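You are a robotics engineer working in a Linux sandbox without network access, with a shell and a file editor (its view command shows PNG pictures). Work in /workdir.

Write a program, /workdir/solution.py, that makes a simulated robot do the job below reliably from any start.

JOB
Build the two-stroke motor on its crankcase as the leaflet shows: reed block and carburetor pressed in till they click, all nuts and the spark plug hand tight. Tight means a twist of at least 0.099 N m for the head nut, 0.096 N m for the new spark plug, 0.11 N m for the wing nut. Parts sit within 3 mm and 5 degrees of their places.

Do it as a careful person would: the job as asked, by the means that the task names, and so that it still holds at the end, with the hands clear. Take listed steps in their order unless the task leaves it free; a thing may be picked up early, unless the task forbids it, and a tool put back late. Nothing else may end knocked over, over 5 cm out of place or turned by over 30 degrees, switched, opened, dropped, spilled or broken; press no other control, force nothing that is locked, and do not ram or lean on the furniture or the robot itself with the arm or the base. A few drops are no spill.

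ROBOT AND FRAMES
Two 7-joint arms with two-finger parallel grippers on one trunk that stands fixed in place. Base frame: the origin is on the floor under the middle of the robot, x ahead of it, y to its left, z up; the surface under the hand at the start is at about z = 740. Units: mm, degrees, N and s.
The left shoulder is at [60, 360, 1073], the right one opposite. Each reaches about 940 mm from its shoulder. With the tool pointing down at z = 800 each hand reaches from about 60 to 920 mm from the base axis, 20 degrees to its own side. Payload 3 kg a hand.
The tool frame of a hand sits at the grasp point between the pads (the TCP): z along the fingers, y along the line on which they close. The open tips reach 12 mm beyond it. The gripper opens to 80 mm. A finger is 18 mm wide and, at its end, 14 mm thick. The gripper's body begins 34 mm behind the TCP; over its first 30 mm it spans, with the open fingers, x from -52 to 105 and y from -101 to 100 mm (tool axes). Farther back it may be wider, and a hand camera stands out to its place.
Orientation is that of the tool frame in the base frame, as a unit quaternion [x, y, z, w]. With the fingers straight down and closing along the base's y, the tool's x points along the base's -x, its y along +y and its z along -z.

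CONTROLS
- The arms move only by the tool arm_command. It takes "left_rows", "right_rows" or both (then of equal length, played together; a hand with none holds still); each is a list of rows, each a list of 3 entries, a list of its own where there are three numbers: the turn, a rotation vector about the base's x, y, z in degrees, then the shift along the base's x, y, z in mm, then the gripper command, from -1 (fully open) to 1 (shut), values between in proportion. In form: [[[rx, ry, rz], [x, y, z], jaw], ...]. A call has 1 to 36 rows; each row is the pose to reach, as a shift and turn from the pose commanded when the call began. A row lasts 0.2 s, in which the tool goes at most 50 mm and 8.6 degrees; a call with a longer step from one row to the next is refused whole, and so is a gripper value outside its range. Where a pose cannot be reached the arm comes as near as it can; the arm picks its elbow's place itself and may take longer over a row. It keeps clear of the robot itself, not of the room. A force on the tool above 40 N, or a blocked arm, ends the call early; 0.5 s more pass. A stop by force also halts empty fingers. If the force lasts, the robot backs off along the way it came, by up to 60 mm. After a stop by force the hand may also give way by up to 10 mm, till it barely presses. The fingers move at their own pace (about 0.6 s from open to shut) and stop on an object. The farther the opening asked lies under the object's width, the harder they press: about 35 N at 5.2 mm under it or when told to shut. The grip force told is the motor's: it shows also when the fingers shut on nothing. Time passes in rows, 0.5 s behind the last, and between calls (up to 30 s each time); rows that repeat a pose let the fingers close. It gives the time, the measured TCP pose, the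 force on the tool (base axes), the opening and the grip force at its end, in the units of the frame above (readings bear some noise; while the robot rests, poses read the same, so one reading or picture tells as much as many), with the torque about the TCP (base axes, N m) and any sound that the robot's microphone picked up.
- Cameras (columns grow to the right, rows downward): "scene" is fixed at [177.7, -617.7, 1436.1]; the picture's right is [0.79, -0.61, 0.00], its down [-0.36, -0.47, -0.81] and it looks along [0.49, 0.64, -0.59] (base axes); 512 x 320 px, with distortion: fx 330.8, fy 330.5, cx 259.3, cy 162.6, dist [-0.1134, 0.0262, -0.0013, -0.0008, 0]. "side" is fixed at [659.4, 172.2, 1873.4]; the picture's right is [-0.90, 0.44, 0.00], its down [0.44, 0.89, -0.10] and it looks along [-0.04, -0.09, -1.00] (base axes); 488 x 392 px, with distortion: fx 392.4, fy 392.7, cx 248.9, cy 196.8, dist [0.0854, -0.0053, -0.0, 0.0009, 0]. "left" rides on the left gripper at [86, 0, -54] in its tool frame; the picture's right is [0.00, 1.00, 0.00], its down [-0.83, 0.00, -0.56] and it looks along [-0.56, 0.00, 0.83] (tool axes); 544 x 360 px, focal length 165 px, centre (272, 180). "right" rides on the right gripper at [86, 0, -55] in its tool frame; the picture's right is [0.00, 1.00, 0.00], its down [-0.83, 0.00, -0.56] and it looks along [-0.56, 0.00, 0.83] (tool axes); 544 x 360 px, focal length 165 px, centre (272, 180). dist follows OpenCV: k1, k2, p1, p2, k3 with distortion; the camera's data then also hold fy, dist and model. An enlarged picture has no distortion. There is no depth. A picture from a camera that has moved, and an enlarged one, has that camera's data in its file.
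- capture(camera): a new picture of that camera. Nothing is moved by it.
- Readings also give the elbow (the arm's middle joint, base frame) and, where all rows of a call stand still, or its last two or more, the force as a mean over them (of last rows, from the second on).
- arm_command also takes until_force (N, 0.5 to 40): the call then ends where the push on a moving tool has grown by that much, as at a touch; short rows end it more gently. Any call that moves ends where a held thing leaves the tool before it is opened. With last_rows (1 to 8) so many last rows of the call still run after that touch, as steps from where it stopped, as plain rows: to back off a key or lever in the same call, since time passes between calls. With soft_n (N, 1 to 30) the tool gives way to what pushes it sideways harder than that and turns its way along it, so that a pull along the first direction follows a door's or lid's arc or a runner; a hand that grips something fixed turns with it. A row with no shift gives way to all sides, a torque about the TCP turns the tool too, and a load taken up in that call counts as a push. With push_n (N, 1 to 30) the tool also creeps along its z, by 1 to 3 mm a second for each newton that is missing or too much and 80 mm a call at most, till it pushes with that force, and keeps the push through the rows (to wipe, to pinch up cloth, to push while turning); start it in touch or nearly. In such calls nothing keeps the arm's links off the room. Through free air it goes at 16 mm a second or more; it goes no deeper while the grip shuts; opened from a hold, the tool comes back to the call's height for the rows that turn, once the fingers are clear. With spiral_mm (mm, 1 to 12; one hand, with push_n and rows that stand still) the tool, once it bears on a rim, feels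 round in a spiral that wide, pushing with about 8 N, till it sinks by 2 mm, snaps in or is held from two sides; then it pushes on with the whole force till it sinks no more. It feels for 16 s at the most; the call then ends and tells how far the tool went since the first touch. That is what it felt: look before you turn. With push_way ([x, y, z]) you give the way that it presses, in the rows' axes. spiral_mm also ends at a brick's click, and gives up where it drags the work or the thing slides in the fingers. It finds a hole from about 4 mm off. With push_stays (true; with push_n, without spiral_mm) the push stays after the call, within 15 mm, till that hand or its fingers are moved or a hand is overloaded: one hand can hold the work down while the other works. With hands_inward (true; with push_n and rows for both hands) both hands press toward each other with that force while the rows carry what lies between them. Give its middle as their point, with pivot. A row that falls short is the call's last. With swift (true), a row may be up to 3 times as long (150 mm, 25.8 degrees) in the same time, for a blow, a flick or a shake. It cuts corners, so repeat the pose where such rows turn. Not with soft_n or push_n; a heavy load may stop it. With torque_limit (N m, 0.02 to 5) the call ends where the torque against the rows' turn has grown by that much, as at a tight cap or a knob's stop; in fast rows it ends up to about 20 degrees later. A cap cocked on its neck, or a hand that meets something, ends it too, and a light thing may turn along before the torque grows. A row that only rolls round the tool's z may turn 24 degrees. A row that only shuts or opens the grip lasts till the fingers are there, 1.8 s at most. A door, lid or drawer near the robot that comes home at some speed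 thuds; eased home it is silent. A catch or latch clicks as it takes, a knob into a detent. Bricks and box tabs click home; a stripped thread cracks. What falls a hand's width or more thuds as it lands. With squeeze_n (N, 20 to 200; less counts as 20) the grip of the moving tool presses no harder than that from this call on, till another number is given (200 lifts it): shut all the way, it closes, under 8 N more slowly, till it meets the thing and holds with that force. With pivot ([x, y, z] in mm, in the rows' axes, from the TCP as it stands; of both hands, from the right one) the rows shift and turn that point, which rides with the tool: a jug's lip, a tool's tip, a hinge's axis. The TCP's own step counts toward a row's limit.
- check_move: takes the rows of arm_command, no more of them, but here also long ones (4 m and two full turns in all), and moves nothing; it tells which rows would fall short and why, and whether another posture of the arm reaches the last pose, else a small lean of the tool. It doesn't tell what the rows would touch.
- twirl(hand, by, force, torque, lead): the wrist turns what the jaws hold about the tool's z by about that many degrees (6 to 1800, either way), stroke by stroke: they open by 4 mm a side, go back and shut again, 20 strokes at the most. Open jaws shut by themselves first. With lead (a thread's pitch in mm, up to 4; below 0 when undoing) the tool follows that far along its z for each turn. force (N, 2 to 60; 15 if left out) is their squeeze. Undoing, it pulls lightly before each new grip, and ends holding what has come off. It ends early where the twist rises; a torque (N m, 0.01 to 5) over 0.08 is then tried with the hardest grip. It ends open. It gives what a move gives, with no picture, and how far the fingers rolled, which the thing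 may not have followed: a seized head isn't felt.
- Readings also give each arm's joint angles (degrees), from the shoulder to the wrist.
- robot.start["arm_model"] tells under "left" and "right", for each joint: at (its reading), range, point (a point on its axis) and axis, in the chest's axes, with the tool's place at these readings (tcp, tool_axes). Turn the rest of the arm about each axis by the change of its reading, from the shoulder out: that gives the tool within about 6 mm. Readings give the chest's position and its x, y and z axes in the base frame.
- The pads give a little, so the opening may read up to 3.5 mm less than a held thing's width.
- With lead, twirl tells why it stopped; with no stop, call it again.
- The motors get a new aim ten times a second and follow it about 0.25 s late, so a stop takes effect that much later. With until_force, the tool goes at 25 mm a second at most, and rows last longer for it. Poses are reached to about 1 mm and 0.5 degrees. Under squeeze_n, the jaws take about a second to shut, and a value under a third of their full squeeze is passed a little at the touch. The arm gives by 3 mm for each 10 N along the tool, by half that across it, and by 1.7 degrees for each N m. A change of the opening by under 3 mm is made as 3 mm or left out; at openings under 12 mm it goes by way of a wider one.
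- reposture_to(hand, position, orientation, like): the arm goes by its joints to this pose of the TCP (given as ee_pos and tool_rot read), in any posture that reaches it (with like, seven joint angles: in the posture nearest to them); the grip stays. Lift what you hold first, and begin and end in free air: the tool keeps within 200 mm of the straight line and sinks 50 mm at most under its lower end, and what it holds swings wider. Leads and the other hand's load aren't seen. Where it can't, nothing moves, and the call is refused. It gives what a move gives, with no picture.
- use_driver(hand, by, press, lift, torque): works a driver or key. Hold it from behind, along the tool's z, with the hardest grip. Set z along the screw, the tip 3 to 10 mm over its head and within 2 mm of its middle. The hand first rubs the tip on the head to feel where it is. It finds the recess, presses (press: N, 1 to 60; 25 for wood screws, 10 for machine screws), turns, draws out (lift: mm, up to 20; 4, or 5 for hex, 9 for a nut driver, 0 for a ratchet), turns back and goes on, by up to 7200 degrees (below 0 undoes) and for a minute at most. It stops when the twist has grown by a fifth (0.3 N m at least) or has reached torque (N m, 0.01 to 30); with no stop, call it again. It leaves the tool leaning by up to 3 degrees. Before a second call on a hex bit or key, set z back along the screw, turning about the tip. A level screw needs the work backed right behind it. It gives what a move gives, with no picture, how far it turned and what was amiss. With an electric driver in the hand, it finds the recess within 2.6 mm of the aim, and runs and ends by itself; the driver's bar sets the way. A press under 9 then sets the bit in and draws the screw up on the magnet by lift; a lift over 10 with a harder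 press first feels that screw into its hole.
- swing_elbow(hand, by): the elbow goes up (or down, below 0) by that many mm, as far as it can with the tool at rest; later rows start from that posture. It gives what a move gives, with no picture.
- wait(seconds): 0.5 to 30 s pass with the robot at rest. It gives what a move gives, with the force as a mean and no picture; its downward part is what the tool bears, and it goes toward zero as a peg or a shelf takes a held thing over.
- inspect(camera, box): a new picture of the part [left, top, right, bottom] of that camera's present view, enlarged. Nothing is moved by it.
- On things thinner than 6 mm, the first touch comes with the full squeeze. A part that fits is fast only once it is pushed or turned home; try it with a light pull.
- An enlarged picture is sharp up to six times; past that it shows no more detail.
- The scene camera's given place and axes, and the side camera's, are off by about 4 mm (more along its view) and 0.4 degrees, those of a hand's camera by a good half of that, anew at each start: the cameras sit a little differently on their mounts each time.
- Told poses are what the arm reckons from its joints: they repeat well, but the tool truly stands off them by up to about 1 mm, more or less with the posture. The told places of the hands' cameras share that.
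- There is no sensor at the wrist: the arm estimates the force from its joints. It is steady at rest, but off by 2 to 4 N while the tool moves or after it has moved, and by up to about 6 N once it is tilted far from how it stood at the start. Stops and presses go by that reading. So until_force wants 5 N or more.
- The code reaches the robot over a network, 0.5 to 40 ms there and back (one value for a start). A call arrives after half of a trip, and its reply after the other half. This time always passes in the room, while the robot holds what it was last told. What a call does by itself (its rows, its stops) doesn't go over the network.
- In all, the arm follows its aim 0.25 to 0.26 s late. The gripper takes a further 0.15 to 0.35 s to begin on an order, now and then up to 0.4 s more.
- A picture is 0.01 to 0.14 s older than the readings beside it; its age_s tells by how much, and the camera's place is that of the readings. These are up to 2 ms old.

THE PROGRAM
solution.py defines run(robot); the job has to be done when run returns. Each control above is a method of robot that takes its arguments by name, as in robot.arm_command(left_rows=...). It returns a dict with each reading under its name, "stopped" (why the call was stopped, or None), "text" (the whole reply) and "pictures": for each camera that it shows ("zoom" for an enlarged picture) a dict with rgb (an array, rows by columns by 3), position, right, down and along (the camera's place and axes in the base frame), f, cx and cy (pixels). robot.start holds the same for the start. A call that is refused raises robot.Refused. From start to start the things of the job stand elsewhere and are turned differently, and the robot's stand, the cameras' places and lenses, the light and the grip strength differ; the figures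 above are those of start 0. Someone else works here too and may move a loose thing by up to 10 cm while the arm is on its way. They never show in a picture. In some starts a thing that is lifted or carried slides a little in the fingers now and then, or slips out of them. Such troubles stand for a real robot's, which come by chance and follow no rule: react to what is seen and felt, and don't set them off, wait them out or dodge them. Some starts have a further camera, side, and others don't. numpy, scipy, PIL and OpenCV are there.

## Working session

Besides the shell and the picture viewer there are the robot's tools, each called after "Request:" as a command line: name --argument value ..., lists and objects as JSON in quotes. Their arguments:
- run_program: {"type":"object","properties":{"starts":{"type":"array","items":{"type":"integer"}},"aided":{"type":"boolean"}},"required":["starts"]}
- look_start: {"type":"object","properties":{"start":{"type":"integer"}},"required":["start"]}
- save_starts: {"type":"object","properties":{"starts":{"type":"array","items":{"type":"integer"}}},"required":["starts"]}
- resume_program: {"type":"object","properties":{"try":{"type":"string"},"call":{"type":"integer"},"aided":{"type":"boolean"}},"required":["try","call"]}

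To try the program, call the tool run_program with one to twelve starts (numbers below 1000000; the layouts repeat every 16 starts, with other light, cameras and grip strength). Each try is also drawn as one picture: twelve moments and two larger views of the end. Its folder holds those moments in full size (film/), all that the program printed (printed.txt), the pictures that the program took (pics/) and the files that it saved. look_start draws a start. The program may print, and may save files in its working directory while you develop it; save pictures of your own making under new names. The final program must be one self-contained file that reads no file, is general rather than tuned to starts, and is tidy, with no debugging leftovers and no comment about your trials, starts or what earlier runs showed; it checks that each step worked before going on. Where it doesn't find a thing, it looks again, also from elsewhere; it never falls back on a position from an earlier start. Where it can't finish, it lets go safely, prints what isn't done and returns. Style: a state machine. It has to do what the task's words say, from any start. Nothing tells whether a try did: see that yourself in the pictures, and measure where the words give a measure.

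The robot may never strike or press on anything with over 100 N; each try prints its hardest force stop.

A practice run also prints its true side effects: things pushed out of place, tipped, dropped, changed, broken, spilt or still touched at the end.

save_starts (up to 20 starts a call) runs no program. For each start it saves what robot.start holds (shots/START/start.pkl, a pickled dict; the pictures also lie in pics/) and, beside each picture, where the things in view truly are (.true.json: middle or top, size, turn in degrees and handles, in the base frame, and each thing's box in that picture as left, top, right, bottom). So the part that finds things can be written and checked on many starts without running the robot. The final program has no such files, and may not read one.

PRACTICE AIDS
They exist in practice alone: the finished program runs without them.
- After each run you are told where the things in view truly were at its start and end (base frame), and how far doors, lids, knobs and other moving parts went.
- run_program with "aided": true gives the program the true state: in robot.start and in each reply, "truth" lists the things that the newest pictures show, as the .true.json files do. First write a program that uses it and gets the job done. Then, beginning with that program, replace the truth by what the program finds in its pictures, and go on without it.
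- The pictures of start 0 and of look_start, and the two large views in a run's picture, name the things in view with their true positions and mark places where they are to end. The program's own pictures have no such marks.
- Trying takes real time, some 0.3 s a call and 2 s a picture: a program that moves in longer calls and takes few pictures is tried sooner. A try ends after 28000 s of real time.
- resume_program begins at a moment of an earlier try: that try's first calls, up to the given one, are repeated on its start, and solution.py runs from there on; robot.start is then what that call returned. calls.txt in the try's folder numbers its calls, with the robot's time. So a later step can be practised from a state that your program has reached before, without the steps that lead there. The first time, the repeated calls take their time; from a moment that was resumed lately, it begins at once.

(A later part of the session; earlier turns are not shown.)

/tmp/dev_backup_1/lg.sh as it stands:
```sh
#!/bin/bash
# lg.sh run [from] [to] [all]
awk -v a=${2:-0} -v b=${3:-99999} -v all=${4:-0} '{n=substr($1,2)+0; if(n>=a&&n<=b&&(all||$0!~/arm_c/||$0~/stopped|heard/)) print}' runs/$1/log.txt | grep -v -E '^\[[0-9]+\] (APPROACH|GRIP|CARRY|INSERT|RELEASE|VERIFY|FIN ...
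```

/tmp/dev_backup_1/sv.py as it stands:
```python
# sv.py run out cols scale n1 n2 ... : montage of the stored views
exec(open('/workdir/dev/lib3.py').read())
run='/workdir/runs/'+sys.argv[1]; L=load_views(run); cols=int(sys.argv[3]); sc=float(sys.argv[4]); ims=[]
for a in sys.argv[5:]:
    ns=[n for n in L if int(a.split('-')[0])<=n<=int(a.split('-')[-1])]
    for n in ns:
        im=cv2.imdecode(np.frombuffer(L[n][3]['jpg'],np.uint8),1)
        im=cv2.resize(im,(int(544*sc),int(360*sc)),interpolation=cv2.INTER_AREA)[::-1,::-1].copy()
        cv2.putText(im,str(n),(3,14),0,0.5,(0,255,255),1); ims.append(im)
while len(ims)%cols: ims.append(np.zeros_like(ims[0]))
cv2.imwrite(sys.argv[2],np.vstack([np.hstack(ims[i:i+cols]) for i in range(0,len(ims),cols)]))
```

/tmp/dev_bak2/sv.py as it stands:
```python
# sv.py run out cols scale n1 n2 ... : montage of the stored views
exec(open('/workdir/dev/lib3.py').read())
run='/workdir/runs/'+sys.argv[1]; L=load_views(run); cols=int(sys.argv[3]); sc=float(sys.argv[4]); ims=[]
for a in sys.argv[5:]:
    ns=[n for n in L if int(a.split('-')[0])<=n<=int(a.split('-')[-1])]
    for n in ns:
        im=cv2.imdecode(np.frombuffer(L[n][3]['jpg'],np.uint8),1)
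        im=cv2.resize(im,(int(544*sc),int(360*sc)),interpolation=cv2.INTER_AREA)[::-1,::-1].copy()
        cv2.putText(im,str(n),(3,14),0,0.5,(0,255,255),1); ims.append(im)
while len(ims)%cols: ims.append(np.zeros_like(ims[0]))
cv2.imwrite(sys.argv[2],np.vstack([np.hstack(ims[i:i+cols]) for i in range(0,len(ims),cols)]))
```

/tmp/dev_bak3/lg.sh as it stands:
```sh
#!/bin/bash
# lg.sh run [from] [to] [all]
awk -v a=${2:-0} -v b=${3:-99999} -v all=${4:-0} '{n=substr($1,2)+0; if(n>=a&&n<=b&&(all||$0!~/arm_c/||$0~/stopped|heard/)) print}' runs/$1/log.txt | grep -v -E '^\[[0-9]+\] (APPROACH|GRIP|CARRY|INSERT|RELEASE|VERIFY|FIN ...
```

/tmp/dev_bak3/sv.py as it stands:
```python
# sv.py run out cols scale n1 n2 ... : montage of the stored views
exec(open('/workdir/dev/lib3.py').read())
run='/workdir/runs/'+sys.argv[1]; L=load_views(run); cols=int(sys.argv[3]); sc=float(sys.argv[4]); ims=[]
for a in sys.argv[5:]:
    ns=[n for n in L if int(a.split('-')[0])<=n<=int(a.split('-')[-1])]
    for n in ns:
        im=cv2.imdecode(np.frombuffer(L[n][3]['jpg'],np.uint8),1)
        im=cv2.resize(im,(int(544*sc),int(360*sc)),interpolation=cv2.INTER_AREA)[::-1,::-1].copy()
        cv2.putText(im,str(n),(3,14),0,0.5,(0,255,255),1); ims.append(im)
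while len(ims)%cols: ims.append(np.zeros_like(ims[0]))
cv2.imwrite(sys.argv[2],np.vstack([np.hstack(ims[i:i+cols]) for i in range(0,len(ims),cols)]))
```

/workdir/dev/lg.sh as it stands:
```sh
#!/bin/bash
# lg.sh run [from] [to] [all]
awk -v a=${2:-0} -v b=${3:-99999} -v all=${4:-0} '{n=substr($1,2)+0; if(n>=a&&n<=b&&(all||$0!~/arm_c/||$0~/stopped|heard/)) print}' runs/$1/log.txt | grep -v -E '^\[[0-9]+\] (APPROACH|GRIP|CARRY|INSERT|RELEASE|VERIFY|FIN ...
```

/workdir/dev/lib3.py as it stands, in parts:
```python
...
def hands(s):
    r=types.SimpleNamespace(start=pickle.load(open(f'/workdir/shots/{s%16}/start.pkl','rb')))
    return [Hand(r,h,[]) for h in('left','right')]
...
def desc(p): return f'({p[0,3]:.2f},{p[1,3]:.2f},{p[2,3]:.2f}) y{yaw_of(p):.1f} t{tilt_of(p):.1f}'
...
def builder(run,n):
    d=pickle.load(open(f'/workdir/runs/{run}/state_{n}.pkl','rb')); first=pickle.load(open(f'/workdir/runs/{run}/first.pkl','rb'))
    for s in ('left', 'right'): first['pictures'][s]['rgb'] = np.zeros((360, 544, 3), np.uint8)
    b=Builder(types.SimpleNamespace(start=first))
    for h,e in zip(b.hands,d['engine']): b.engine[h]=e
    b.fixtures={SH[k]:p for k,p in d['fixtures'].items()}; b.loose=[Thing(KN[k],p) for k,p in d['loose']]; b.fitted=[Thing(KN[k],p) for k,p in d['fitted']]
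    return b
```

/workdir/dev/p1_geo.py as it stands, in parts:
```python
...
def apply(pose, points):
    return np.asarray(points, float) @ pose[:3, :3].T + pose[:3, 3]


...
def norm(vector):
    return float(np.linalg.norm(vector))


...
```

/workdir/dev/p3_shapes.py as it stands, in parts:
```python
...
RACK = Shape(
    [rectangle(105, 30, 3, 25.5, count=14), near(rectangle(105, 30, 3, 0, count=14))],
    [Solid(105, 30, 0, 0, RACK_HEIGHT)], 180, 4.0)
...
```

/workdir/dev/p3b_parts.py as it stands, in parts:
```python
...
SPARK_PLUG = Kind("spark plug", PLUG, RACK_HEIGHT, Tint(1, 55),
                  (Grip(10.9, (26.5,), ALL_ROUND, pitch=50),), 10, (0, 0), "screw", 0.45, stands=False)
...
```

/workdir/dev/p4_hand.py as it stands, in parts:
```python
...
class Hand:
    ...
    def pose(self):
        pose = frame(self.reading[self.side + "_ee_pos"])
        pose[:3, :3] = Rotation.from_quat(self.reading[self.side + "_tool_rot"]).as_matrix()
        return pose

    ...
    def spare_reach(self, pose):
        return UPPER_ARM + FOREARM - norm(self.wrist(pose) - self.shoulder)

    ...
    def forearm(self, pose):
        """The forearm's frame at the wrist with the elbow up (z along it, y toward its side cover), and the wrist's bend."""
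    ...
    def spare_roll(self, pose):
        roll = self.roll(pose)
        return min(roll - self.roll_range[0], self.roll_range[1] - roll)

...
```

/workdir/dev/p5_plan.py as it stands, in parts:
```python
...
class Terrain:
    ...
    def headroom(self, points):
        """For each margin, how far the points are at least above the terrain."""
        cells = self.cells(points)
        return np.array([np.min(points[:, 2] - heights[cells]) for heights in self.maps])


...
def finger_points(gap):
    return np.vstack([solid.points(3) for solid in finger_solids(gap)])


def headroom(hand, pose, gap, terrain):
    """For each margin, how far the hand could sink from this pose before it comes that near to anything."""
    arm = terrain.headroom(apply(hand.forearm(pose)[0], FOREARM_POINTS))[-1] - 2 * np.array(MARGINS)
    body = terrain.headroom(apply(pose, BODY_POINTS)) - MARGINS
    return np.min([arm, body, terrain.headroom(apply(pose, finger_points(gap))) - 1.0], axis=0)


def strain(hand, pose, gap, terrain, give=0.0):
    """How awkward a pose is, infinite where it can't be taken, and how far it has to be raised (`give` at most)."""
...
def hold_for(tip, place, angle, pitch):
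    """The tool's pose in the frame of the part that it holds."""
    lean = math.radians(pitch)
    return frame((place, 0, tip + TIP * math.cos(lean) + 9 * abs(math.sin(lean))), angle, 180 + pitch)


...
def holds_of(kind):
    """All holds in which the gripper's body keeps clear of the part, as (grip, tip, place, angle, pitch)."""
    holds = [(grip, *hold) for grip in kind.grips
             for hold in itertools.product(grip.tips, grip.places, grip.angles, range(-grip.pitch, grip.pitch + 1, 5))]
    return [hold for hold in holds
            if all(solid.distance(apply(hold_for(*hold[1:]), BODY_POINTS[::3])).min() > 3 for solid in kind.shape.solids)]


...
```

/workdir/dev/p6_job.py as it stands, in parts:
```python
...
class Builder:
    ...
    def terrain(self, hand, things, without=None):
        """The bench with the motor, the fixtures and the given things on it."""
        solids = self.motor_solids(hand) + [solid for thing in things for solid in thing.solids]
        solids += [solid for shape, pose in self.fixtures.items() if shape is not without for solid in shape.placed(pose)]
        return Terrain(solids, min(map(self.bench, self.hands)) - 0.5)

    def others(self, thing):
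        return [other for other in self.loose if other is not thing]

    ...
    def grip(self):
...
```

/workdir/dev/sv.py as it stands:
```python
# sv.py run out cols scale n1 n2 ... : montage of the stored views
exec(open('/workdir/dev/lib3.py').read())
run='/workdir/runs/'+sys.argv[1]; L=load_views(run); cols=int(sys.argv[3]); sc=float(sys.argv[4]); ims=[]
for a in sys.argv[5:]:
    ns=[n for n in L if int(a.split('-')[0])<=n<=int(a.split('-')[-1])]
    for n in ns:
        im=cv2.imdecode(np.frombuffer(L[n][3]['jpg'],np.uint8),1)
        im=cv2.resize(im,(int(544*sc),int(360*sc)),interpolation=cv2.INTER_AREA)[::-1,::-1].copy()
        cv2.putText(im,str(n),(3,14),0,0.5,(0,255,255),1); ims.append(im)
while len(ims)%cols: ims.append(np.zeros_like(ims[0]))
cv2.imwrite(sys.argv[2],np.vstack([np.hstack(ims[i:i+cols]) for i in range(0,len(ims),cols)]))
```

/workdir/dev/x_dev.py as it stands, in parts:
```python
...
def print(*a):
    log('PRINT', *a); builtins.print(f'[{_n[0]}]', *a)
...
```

```bash
cd /workdir; python dev/t22.py 056_start2 346 "head nut" 370-384 624 -4 22 joint; cp /tmp/a.png /tmp/a1.png; python dev/sv.py 056_start13 /tmp/b.png 3 0.8 505-531
```

```text
[373, 378, 380, 382, 384] 4 [(0.63, 'F0', '(625.19,-6.77,739.98) y-168.7 t29.9'), (0.63, 'F0', '(625.19,-6.77,739.98) y-168.7 t29.9'), (0.63, 'F0', '(625.19,-6.76,739.97) y11.3 t29.8')]
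```

```bash
cd /workdir; python - <<'E'
import cv2,numpy as np
a=cv2.imread('/tmp/a1.png'); b=cv2.imread('/tmp/b.png'); w=max(a.shape[1],b.shape[1])
p=lambda i:cv2.copyMakeBorder(i,0,0,0,w-i.shape[1],0)
cv2.imwrite('/tmp/c.png',np.vstack([p(a),p(b)])); print(a.shape,b.shape)
E
```

```text
(300, 1500, 3) (864, 1305, 3)
```

View /tmp/c.png

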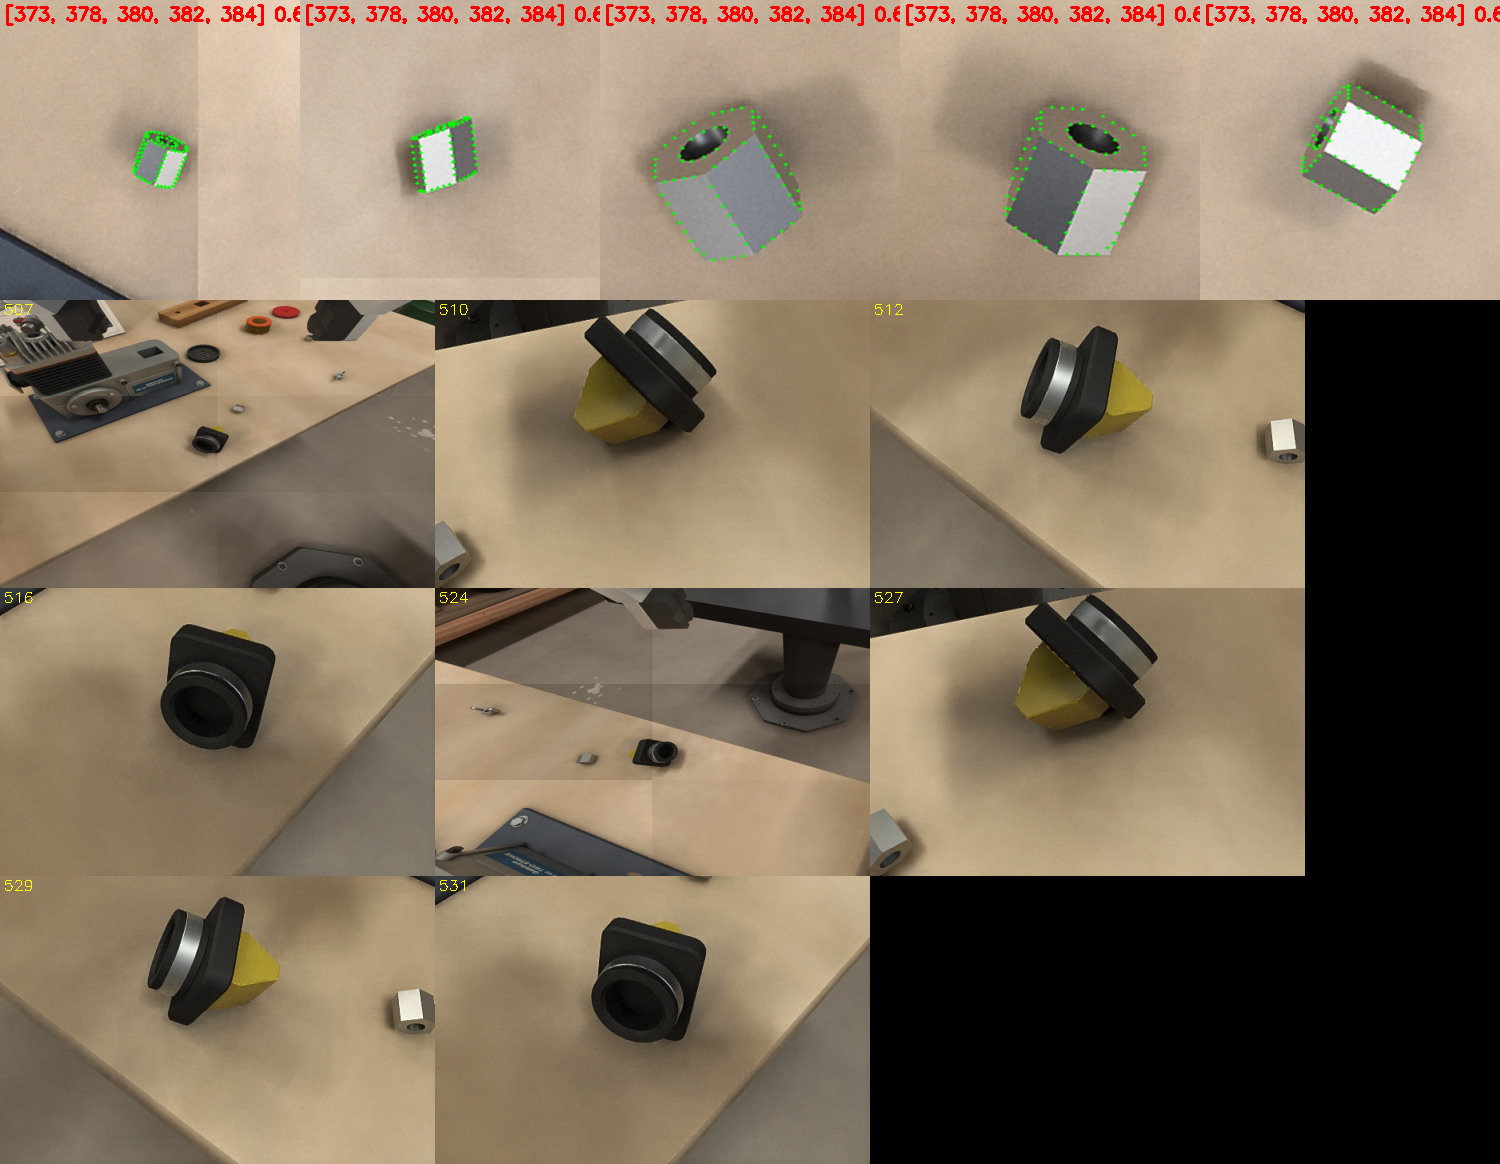

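```bash
cd /workdir; ls runs/056_start2/state_5* runs/056_start10/state_4* runs/056_start13/state_3*; grep -E "^\[(375|402)\]" runs/056_start13/log.txt | cut -c1-600; python dev/t22.py 056_start13 295 "head nut" 512,524,529 601 -69 22 joint; cat > /tmp/t43.py <<'E'
exec(open('/workdir/dev/lib3.py').read())
for run,n in (('056_start2',519),('056_start13',327),('056_start10',406)):
    try: b=builder(run,n)
    except Exception as e: print(e); continue
    th=[t for t in b.loose if t.kind.upright is SPARK_PLUG][0]
    print(run,desc(th.pose),[(t.kind.name[:4],t.pose[:2,3].round()) for t in b.loose if norm((t.pose-th.pose)[:2,3])<170],desc(b.fixtures[RACK]))
    T=b.terrain(b.hands[0],b.others(th))
    for h in b.hands:
        ok=[]
        for grip,*hold in holds_of(th.kind):
            P=th.pose@hold_for(*hold); c=strain(h,P,grip.open_gap,T)[0]
            if h.side=='right' and hold[-1]%15==0: print('   ',hold,round(h.spare_reach(P)),round(h.spare_roll(P)),round(h.forearm(P)[1]),headroom(h,P,grip.open_gap,T)[0].round(1),T.headroom(apply(P,finger_points(grip.open_gap)))[0].round(1))
            if c<math.inf: ok.append(hold[2:])
        print(h.side,ok)
E
python /tmp/t43.py
```

```text
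runs/056_start10/state_409.pkl
runs/056_start10/state_422.pkl
runs/056_start10/state_43.pkl
runs/056_start10/state_439.pkl
runs/056_start10/state_453.pkl
runs/056_start10/state_470.pkl
runs/056_start10/state_484.pkl
runs/056_start13/state_316.pkl
runs/056_start13/state_327.pkl
runs/056_start13/state_344.pkl
runs/056_start13/state_358.pkl
runs/056_start13/state_395.pkl
runs/056_start2/state_508.pkl
runs/056_start2/state_519.pkl
runs/056_start2/state_536.pkl
runs/056_start2/state_550.pkl
runs/056_start2/state_567.pkl
runs/056_start2/state_581.pkl
runs/056_start2/state_598.pkl
[375]     arm_c r 2 {'push_n': 9, 'spiral_mm': 4, 'push_way': [-0.0, -0.0, -1.0]} [728.8, 83.6, 927.3] F [-0.3, -1.5, 2.1] M [-0.19, 0.19, 0.48] gap 17.1 34.9 t 1039.4 q [63, -32, -45] the right tool went since the first touch: [0.0, 0.0, 0.0] stopped in row 2 (right hand): it sank and bears again, or is held from two sides; the commanded pose is now the measured one
[375]   NOTE spiral to 10.31 [ 1.07 -0.4 ]
[402]     arm_c r 1 {'until_force': 8} [847.1, -97.4, 755.5] F [0.4, 0.3, 0.8] M [-0.1, 0.12, 0.21] gap 30.0 0.0 t 1105.0 q [9, 13, 19] stopped in row 1 (right hand): the force on the tool passed its limit at 40 N (the readings are from after the stop); the commanded pose is now the measured one
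[512, 524, 529] 2 [(0.61, 'F0', '(599.51,-65.76,741.45) y-152.1 t29.2'), (0.61, 'F0', '(599.49,-65.76,741.47) y-152.1 t29.3'), (0.4, 'F0', '(601.21,-65.40,738.01) y28.4 t6.5')]
056_start2 (843.30,-146.87,738.97) y-130.5 t0.1 [('plea', array([ 769., -219.])), ('filt', array([ 727., -142.])), ('carb', array([ 860., -291.])), ('reed', array([ 900., -232.])), ('spar', array([ 843., -147.]))] (893.71,-241.73,739.44) y55.9 t0.0
left []
    [1.5, 0, 0, -45] -156 -4 112 -27.5 1.5
    [1.5, 0, 0, -30] -107 -3 98 0.5 1.5
    [1.5, 0, 0, -15] -58 -3 83 0.5 1.5
    [1.5, 0, 0, 0] -13 -5 69 -0.5 1.5
    [1.5, 0, 0, 15] 24 -10 41 -4.9 1.5
    [1.5, 0, 0, 30] 50 -14 19 -12.1 1.5
    [1.5, 0, 0, 45] 64 0 0 -21.7 1.5
    [1.5, 0, 180, -45] 64 148 0 -55.0 1.5
    [1.5, 0, 180, -30] 50 162 19 -25.2 1.5
    [1.5, 0, 180, -15] 24 158 41 -4.9 1.5
    [1.5, 0, 180, 0] -13 153 69 -0.5 1.5
    [1.5, 0, 180, 15] -58 151 83 0.5 1.5
    [1.5, 0, 180, 30] -107 151 98 0.5 1.5
    [1.5, 0, 180, 45] -156 152 112 -13.6 1.5
right []
056_start13 (841.28,-107.56,738.41) y-122.9 t0.3 [('filt', array([ 760., -121.])), ('plea', array([ 788., -264.])), ('reed', array([ 924., -230.])), ('spar', array([ 841., -108.]))] (926.96,-241.54,739.69) y-79.4 t0.0
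left []
    [1.5, 0, 0, -45] -159 -9 110 -51.0 0.7
    [1.5, 0, 0, -30] -111 -7 96 -43.4 0.7
    [1.5, 0, 0, -15] -65 -8 83 -39.4 0.7
    [1.5, 0, 0, 0] -23 -10 69 -36.0 0.7
    [1.5, 0, 0, 15] 12 -15 46 -32.9 0.7
    [1.5, 0, 0, 30] 37 -8 24 -0.3 0.7
    [1.5, 0, 0, 45] 51 5 5 -2.9 0.7
    [1.5, 0, 180, -45] 51 143 5 -27.6 0.7
    [1.5, 0, 180, -30] 37 156 24 -0.3 0.7
    [1.5, 0, 180, -15] 12 163 46 -32.9 0.7
    [1.5, 0, 180, 0] -23 158 69 -36.0 0.7
    [1.5, 0, 180, 15] -65 156 83 -39.4 0.7
    [1.5, 0, 180, 30] -111 155 96 -43.4 0.7
    [1.5, 0, 180, 45] -159 157 110 -51.0 0.7
right []
[Errno 2] No such file or directory: '/workdir/runs/056_start10/state_406.pkl'
```

```bash
cd /workdir; for f in runs/05[56]*/log.txt runs/046*/log.txt; do awk -v r=$(basename $(dirname $f)) '/INSERT spark/{p=1} p&&/first down|spiral to|NOTE verify/{printf "%s %s | ", r, $0; if(/verify/){p=0; print ""}}' $f; done | sed -E 's/ +/ /g' | cut -c1-200; W=250 dev/lg.sh 056_start13 391 414 1 | cut -c1-220; python dev/sv.py 056_start13 /tmp/b.png 4 0.7 360-421
```

```text
055_start112 [381] NOTE first down to 5.71 True | 055_start112 [385] NOTE verify [0.25 0.24 3.53] [-0.07 0.54 -0.25] 0.52 | 
055_start116 [571] NOTE first down to 5.07 True | 055_start116 [575] NOTE verify [0.29 0.02 1.34] [-0.11 -0.25 0.85] 0.61 | 
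055_start117 [345] NOTE first down to 4.84 False | 055_start117 [349] NOTE verify [0.34 0.28 4.2 ] [0.12 0.21 0.12] 0.62 | 
055_start118 [355] NOTE first down to 5.24 True | 055_start118 [359] NOTE verify [0.11 0.2 4.07] [-0.09 -0.01 0.04] 0.63 | 
055_start121 [325] NOTE first down to 5.36 True | 055_start121 [329] NOTE verify [ 0.22 -0.07 1.43] [-0.14 -0.34 4.74] 0.61 | 
055_start124 [330] NOTE first down to 5.38 True | 055_start124 [334] NOTE verify [ 0.16 -0.1 3.26] [ 0. -0.27 -0.38] 0.64 | 
055_start125 [357] NOTE first down to 4.99 True | 055_start125 [361] NOTE verify [ 0.28 -0.07 3.35] [ 0.03 -0.06 0.3 ] 0.6 | 
056_start13 [374] NOTE first down to 10.4 True | 056_start13 [375] NOTE spiral to 10.31 [ 1.07 -0.4 ] | 056_start13 [385] NOTE first down to 11.12 True | 056_start13 [386] NOTE spiral to 11.12 [ 1.06 
046_start103 [377] NOTE first down to 4.56 True | 046_start103 [381] NOTE verify [0.18 0.15 3.35] [-0.23 -0.12 1.24] 0.58 | 
046_start104 [322] NOTE first down to 4.77 True | 046_start104 [326] NOTE verify [-0.32 -0.13 4.22] [ 0.16 -0.03 0.61] 0.67 | 
046_start105 [347] NOTE first down to 4.96 True | 046_start105 [351] NOTE verify [0.22 0.05 3.35] [-0.03 -0.15 0.04] 0.66 | 
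046_start107 [355] NOTE first down to 5.4 True | 046_start107 [359] NOTE verify [ 0.26 -0.24 2.76] [ 0.15 -0.27 -0.82] 0.59 | 
046_start108 [434] NOTE first down to 4.57 True | 046_start108 [438] NOTE verify [ 0.04 -0.09 3.51] [-0.08 -0.06 -0.3 ] 0.64 | 
046_start96 [342] NOTE first down to 5.24 True | 046_start96 [346] NOTE verify [0.27 0.14 3.6 ] [ 0.12 -0.04 -0.07] 0.6 | 
046_start97 [328] NOTE first down to 4.48 False | 046_start97 [332] NOTE verify [ 0.04 -0. 4.08] [ 0.08 -0.09 -0.55] 0.55 | 
046_start99 [340] NOTE first down to 4.88 False | 046_start99 [344] NOTE verify [ 0.2 -0.12 3.21] [ 0.03 -0.17 -1.09] 0.66 | 
[391] fit 80 study_hold F1 (841.05,-108.58,787.55) y-122.5 t0.3 moved [0.1 -0.06 -0.55 0.27 -0.11 -0.01] [0.49]
[391] NOTE held [13.96 -0.12 11.79] slid [0.27 -0.11 0.48] [-0.04 -0.29 0.03] 0.49
[391] SET_DOWN spark plug 8
[392] arm_c r 3 [844.4, -101.9, 780.3] F [-0.6, 0.5, -1.0] M [0.06, 0.26, 0.21] gap 17.1 34.6 t 1060.3 q [9, 12, 20] 
[393] arm_c r 19 {'until_force': 6} [845.2, -102.6, 756.6] F [0.3, -1.0, 0.1] M [-0.17, 0.25, 0.48] gap 17.1 35.4 t 1065.0 q [9, 12, 20] stopped in row 19 (right hand): the force on the tool changed by as much as was ask
[394] arm_c r 1 [845.1, -102.6, 756.5] F [0.4, -0.7, -0.4] M [-0.16, 0.25, 0.49] gap 30.3 0.1 t 1066.1 q [9, 12, 20] 
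[395] arm_c r 4 [844.5, -102.9, 795.4] F [0.8, 0.4, -1.5] M [-0.04, 0.3, 0.35] gap 30.3 0.2 t 1067.4 q [9, 12, 19] 
[395] CHOOSE spark plug 8
[395] plan right 90 (841.87,-107.98,739.05) y-123.0 t0.0 hold (0.00,0.00,16.39) y180.0 t30.0 rock 0.0 yaw 60.0 rel 0.0 spot False F1 -> spark plug 18 
[396] arm_c r 3 [841.8, -107.7, 830.3] F [0.6, -0.8, 0.0] M [-0.01, 0.39, 0.18] gap 79.8 0.0 t 1099.0 q [7, 13, 20] 
[397] fit 81 approach F1 (845.90,-102.21,739.47) y-122.7 t0.0 moved [-0.47 -0.52 0.41 -0. 0. 0.28] [0.62]
[398] arm_c r 1 [841.8, -107.6, 830.2] F [0.7, -0.9, 0.0] M [0.01, 0.4, 0.19] gap 30.3 0.0 t 1100.5 q [7, 13, 20] 
[399] arm_c r 3 [845.6, -103.0, 790.8] F [-0.4, -0.2, 0.5] M [-0.05, 0.17, 0.24] gap 30.3 0.0 t 1101.6 q [8, 13, 19] 
[400] arm_c r 9 {'until_force': 10} [845.8, -102.4, 756.0] F [-0.6, -0.7, -0.6] M [0.0, 0.07, 0.35] gap 30.3 0.1 t 1103.9 q [8, 13, 19] 
[401] fit 82 grip F1 (850.07,-96.18,739.11) y-123.0 t0.0 moved [4.18 6.02 -0.35 -0. 0. -0.29] [0.57]
[402] arm_c r 1 {'until_force': 8} [847.1, -97.4, 755.5] F [0.4, 0.3, 0.8] M [-0.1, 0.12, 0.21] gap 30.0 0.0 t 1105.0 q [9, 13, 19] stopped in row 1 (right hand): the force on the tool passed its limit at 40 N (the readi
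[403] fit 83 grip F1 (852.36,-91.50,738.51) y-122.2 t0.0 moved [2.28 4.68 -0.6 0. -0. 0.79] [0.37]
[404] arm_c r 1 {'squeeze_n': 200.0} [847.1, -97.5, 755.6] F [0.3, -0.1, 0.5] M [-0.04, 0.21, 0.27] gap 17.1 34.6 t 1106.0 q [9, 13, 19] 
[404] NOTE before [1.49 -1. 18.47] plan [8.2 0. 14.2]
[405] arm_c r 5 [848.1, -97.5, 780.6] F [1.3, 0.3, -1.5] M [0.04, 0.52, 0.13] gap 17.1 34.9 t 1107.5 q [9, 13, 18] 
[406] fit 84 study_hold F1 (852.97,-90.12,763.01) y-122.9 t0.7 moved [0.69 1.12 -0.47 -0.59 0.35 -0.72] [0.48]
[406] NOTE held [0.59 0.02 19.54] slid [-0.9 0.02 1.07] [0.38 0.69 0.61] 0.48
[407] arm_c r 25 [727.0, 84.3, 977.4] F [-1.4, -0.7, 0.5] M [0.24, 0.04, 0.37] gap 17.1 34.6 t 1113.3 q [59, -25, -50] 
[408] fit 85 study_hold F1 (743.72,74.79,965.78) y132.9 t90.7 moved [2.48 -1.52 -1.98 -0.48 -0.49 -0.02] [0.54]
[408] NOTE held [0.37 0.09 23.05] slid [-0.22 0.07 3.51] [-0.1 0.66 -0.14] 0.54
[409] fit 86 register ? (734.75,79.89,819.72) y-89.8 t0.0 moved [-0.05 -0.02 0. -0. 0. -0.04] [0.55]
[410] arm_c r 3 [724.9, 86.3, 951.7] F [-1.2, -0.5, -0.3] M [0.11, -0.06, 0.63] gap 17.1 35.0 t 1114.7 q [59, -24, -50] 
[411] fit 87 study_hold F1 (741.80,76.59,938.97) y138.9 t91.0 moved [0.25 -0.13 -0.92 -0.43 -0.63 0.29] [0.57]
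[411] NOTE held [-0.27 0.08 23.76] slid [-0.64 -0.02 0.71] [0.21 0.76 -0.2 ] 0.57
[412] arm_c r 2 [724.8, 86.3, 949.3] F [-1.4, -0.2, -0.4] M [0.05, 0.05, 0.33] gap 17.1 35.0 t 1115.8 q [58, -24, -50] 
[413] arm_c r 12 {'until_force': 6} [724.3, 85.1, 939.4] F [-0.4, -0.4, 0.4] M [0.01, 0.38, 0.46] gap 17.1 35.5 t 1118.8 q [58, -24, -50] 
[413] NOTE first down to 3.83 False
[414] arm_c r 1 [725.2, 86.0, 939.7] F [-0.3, -0.7, 1.1] M [0.16, 0.34, 0.39] gap 30.3 0.0 t 1119.9 q [58, -24, -49] 
```

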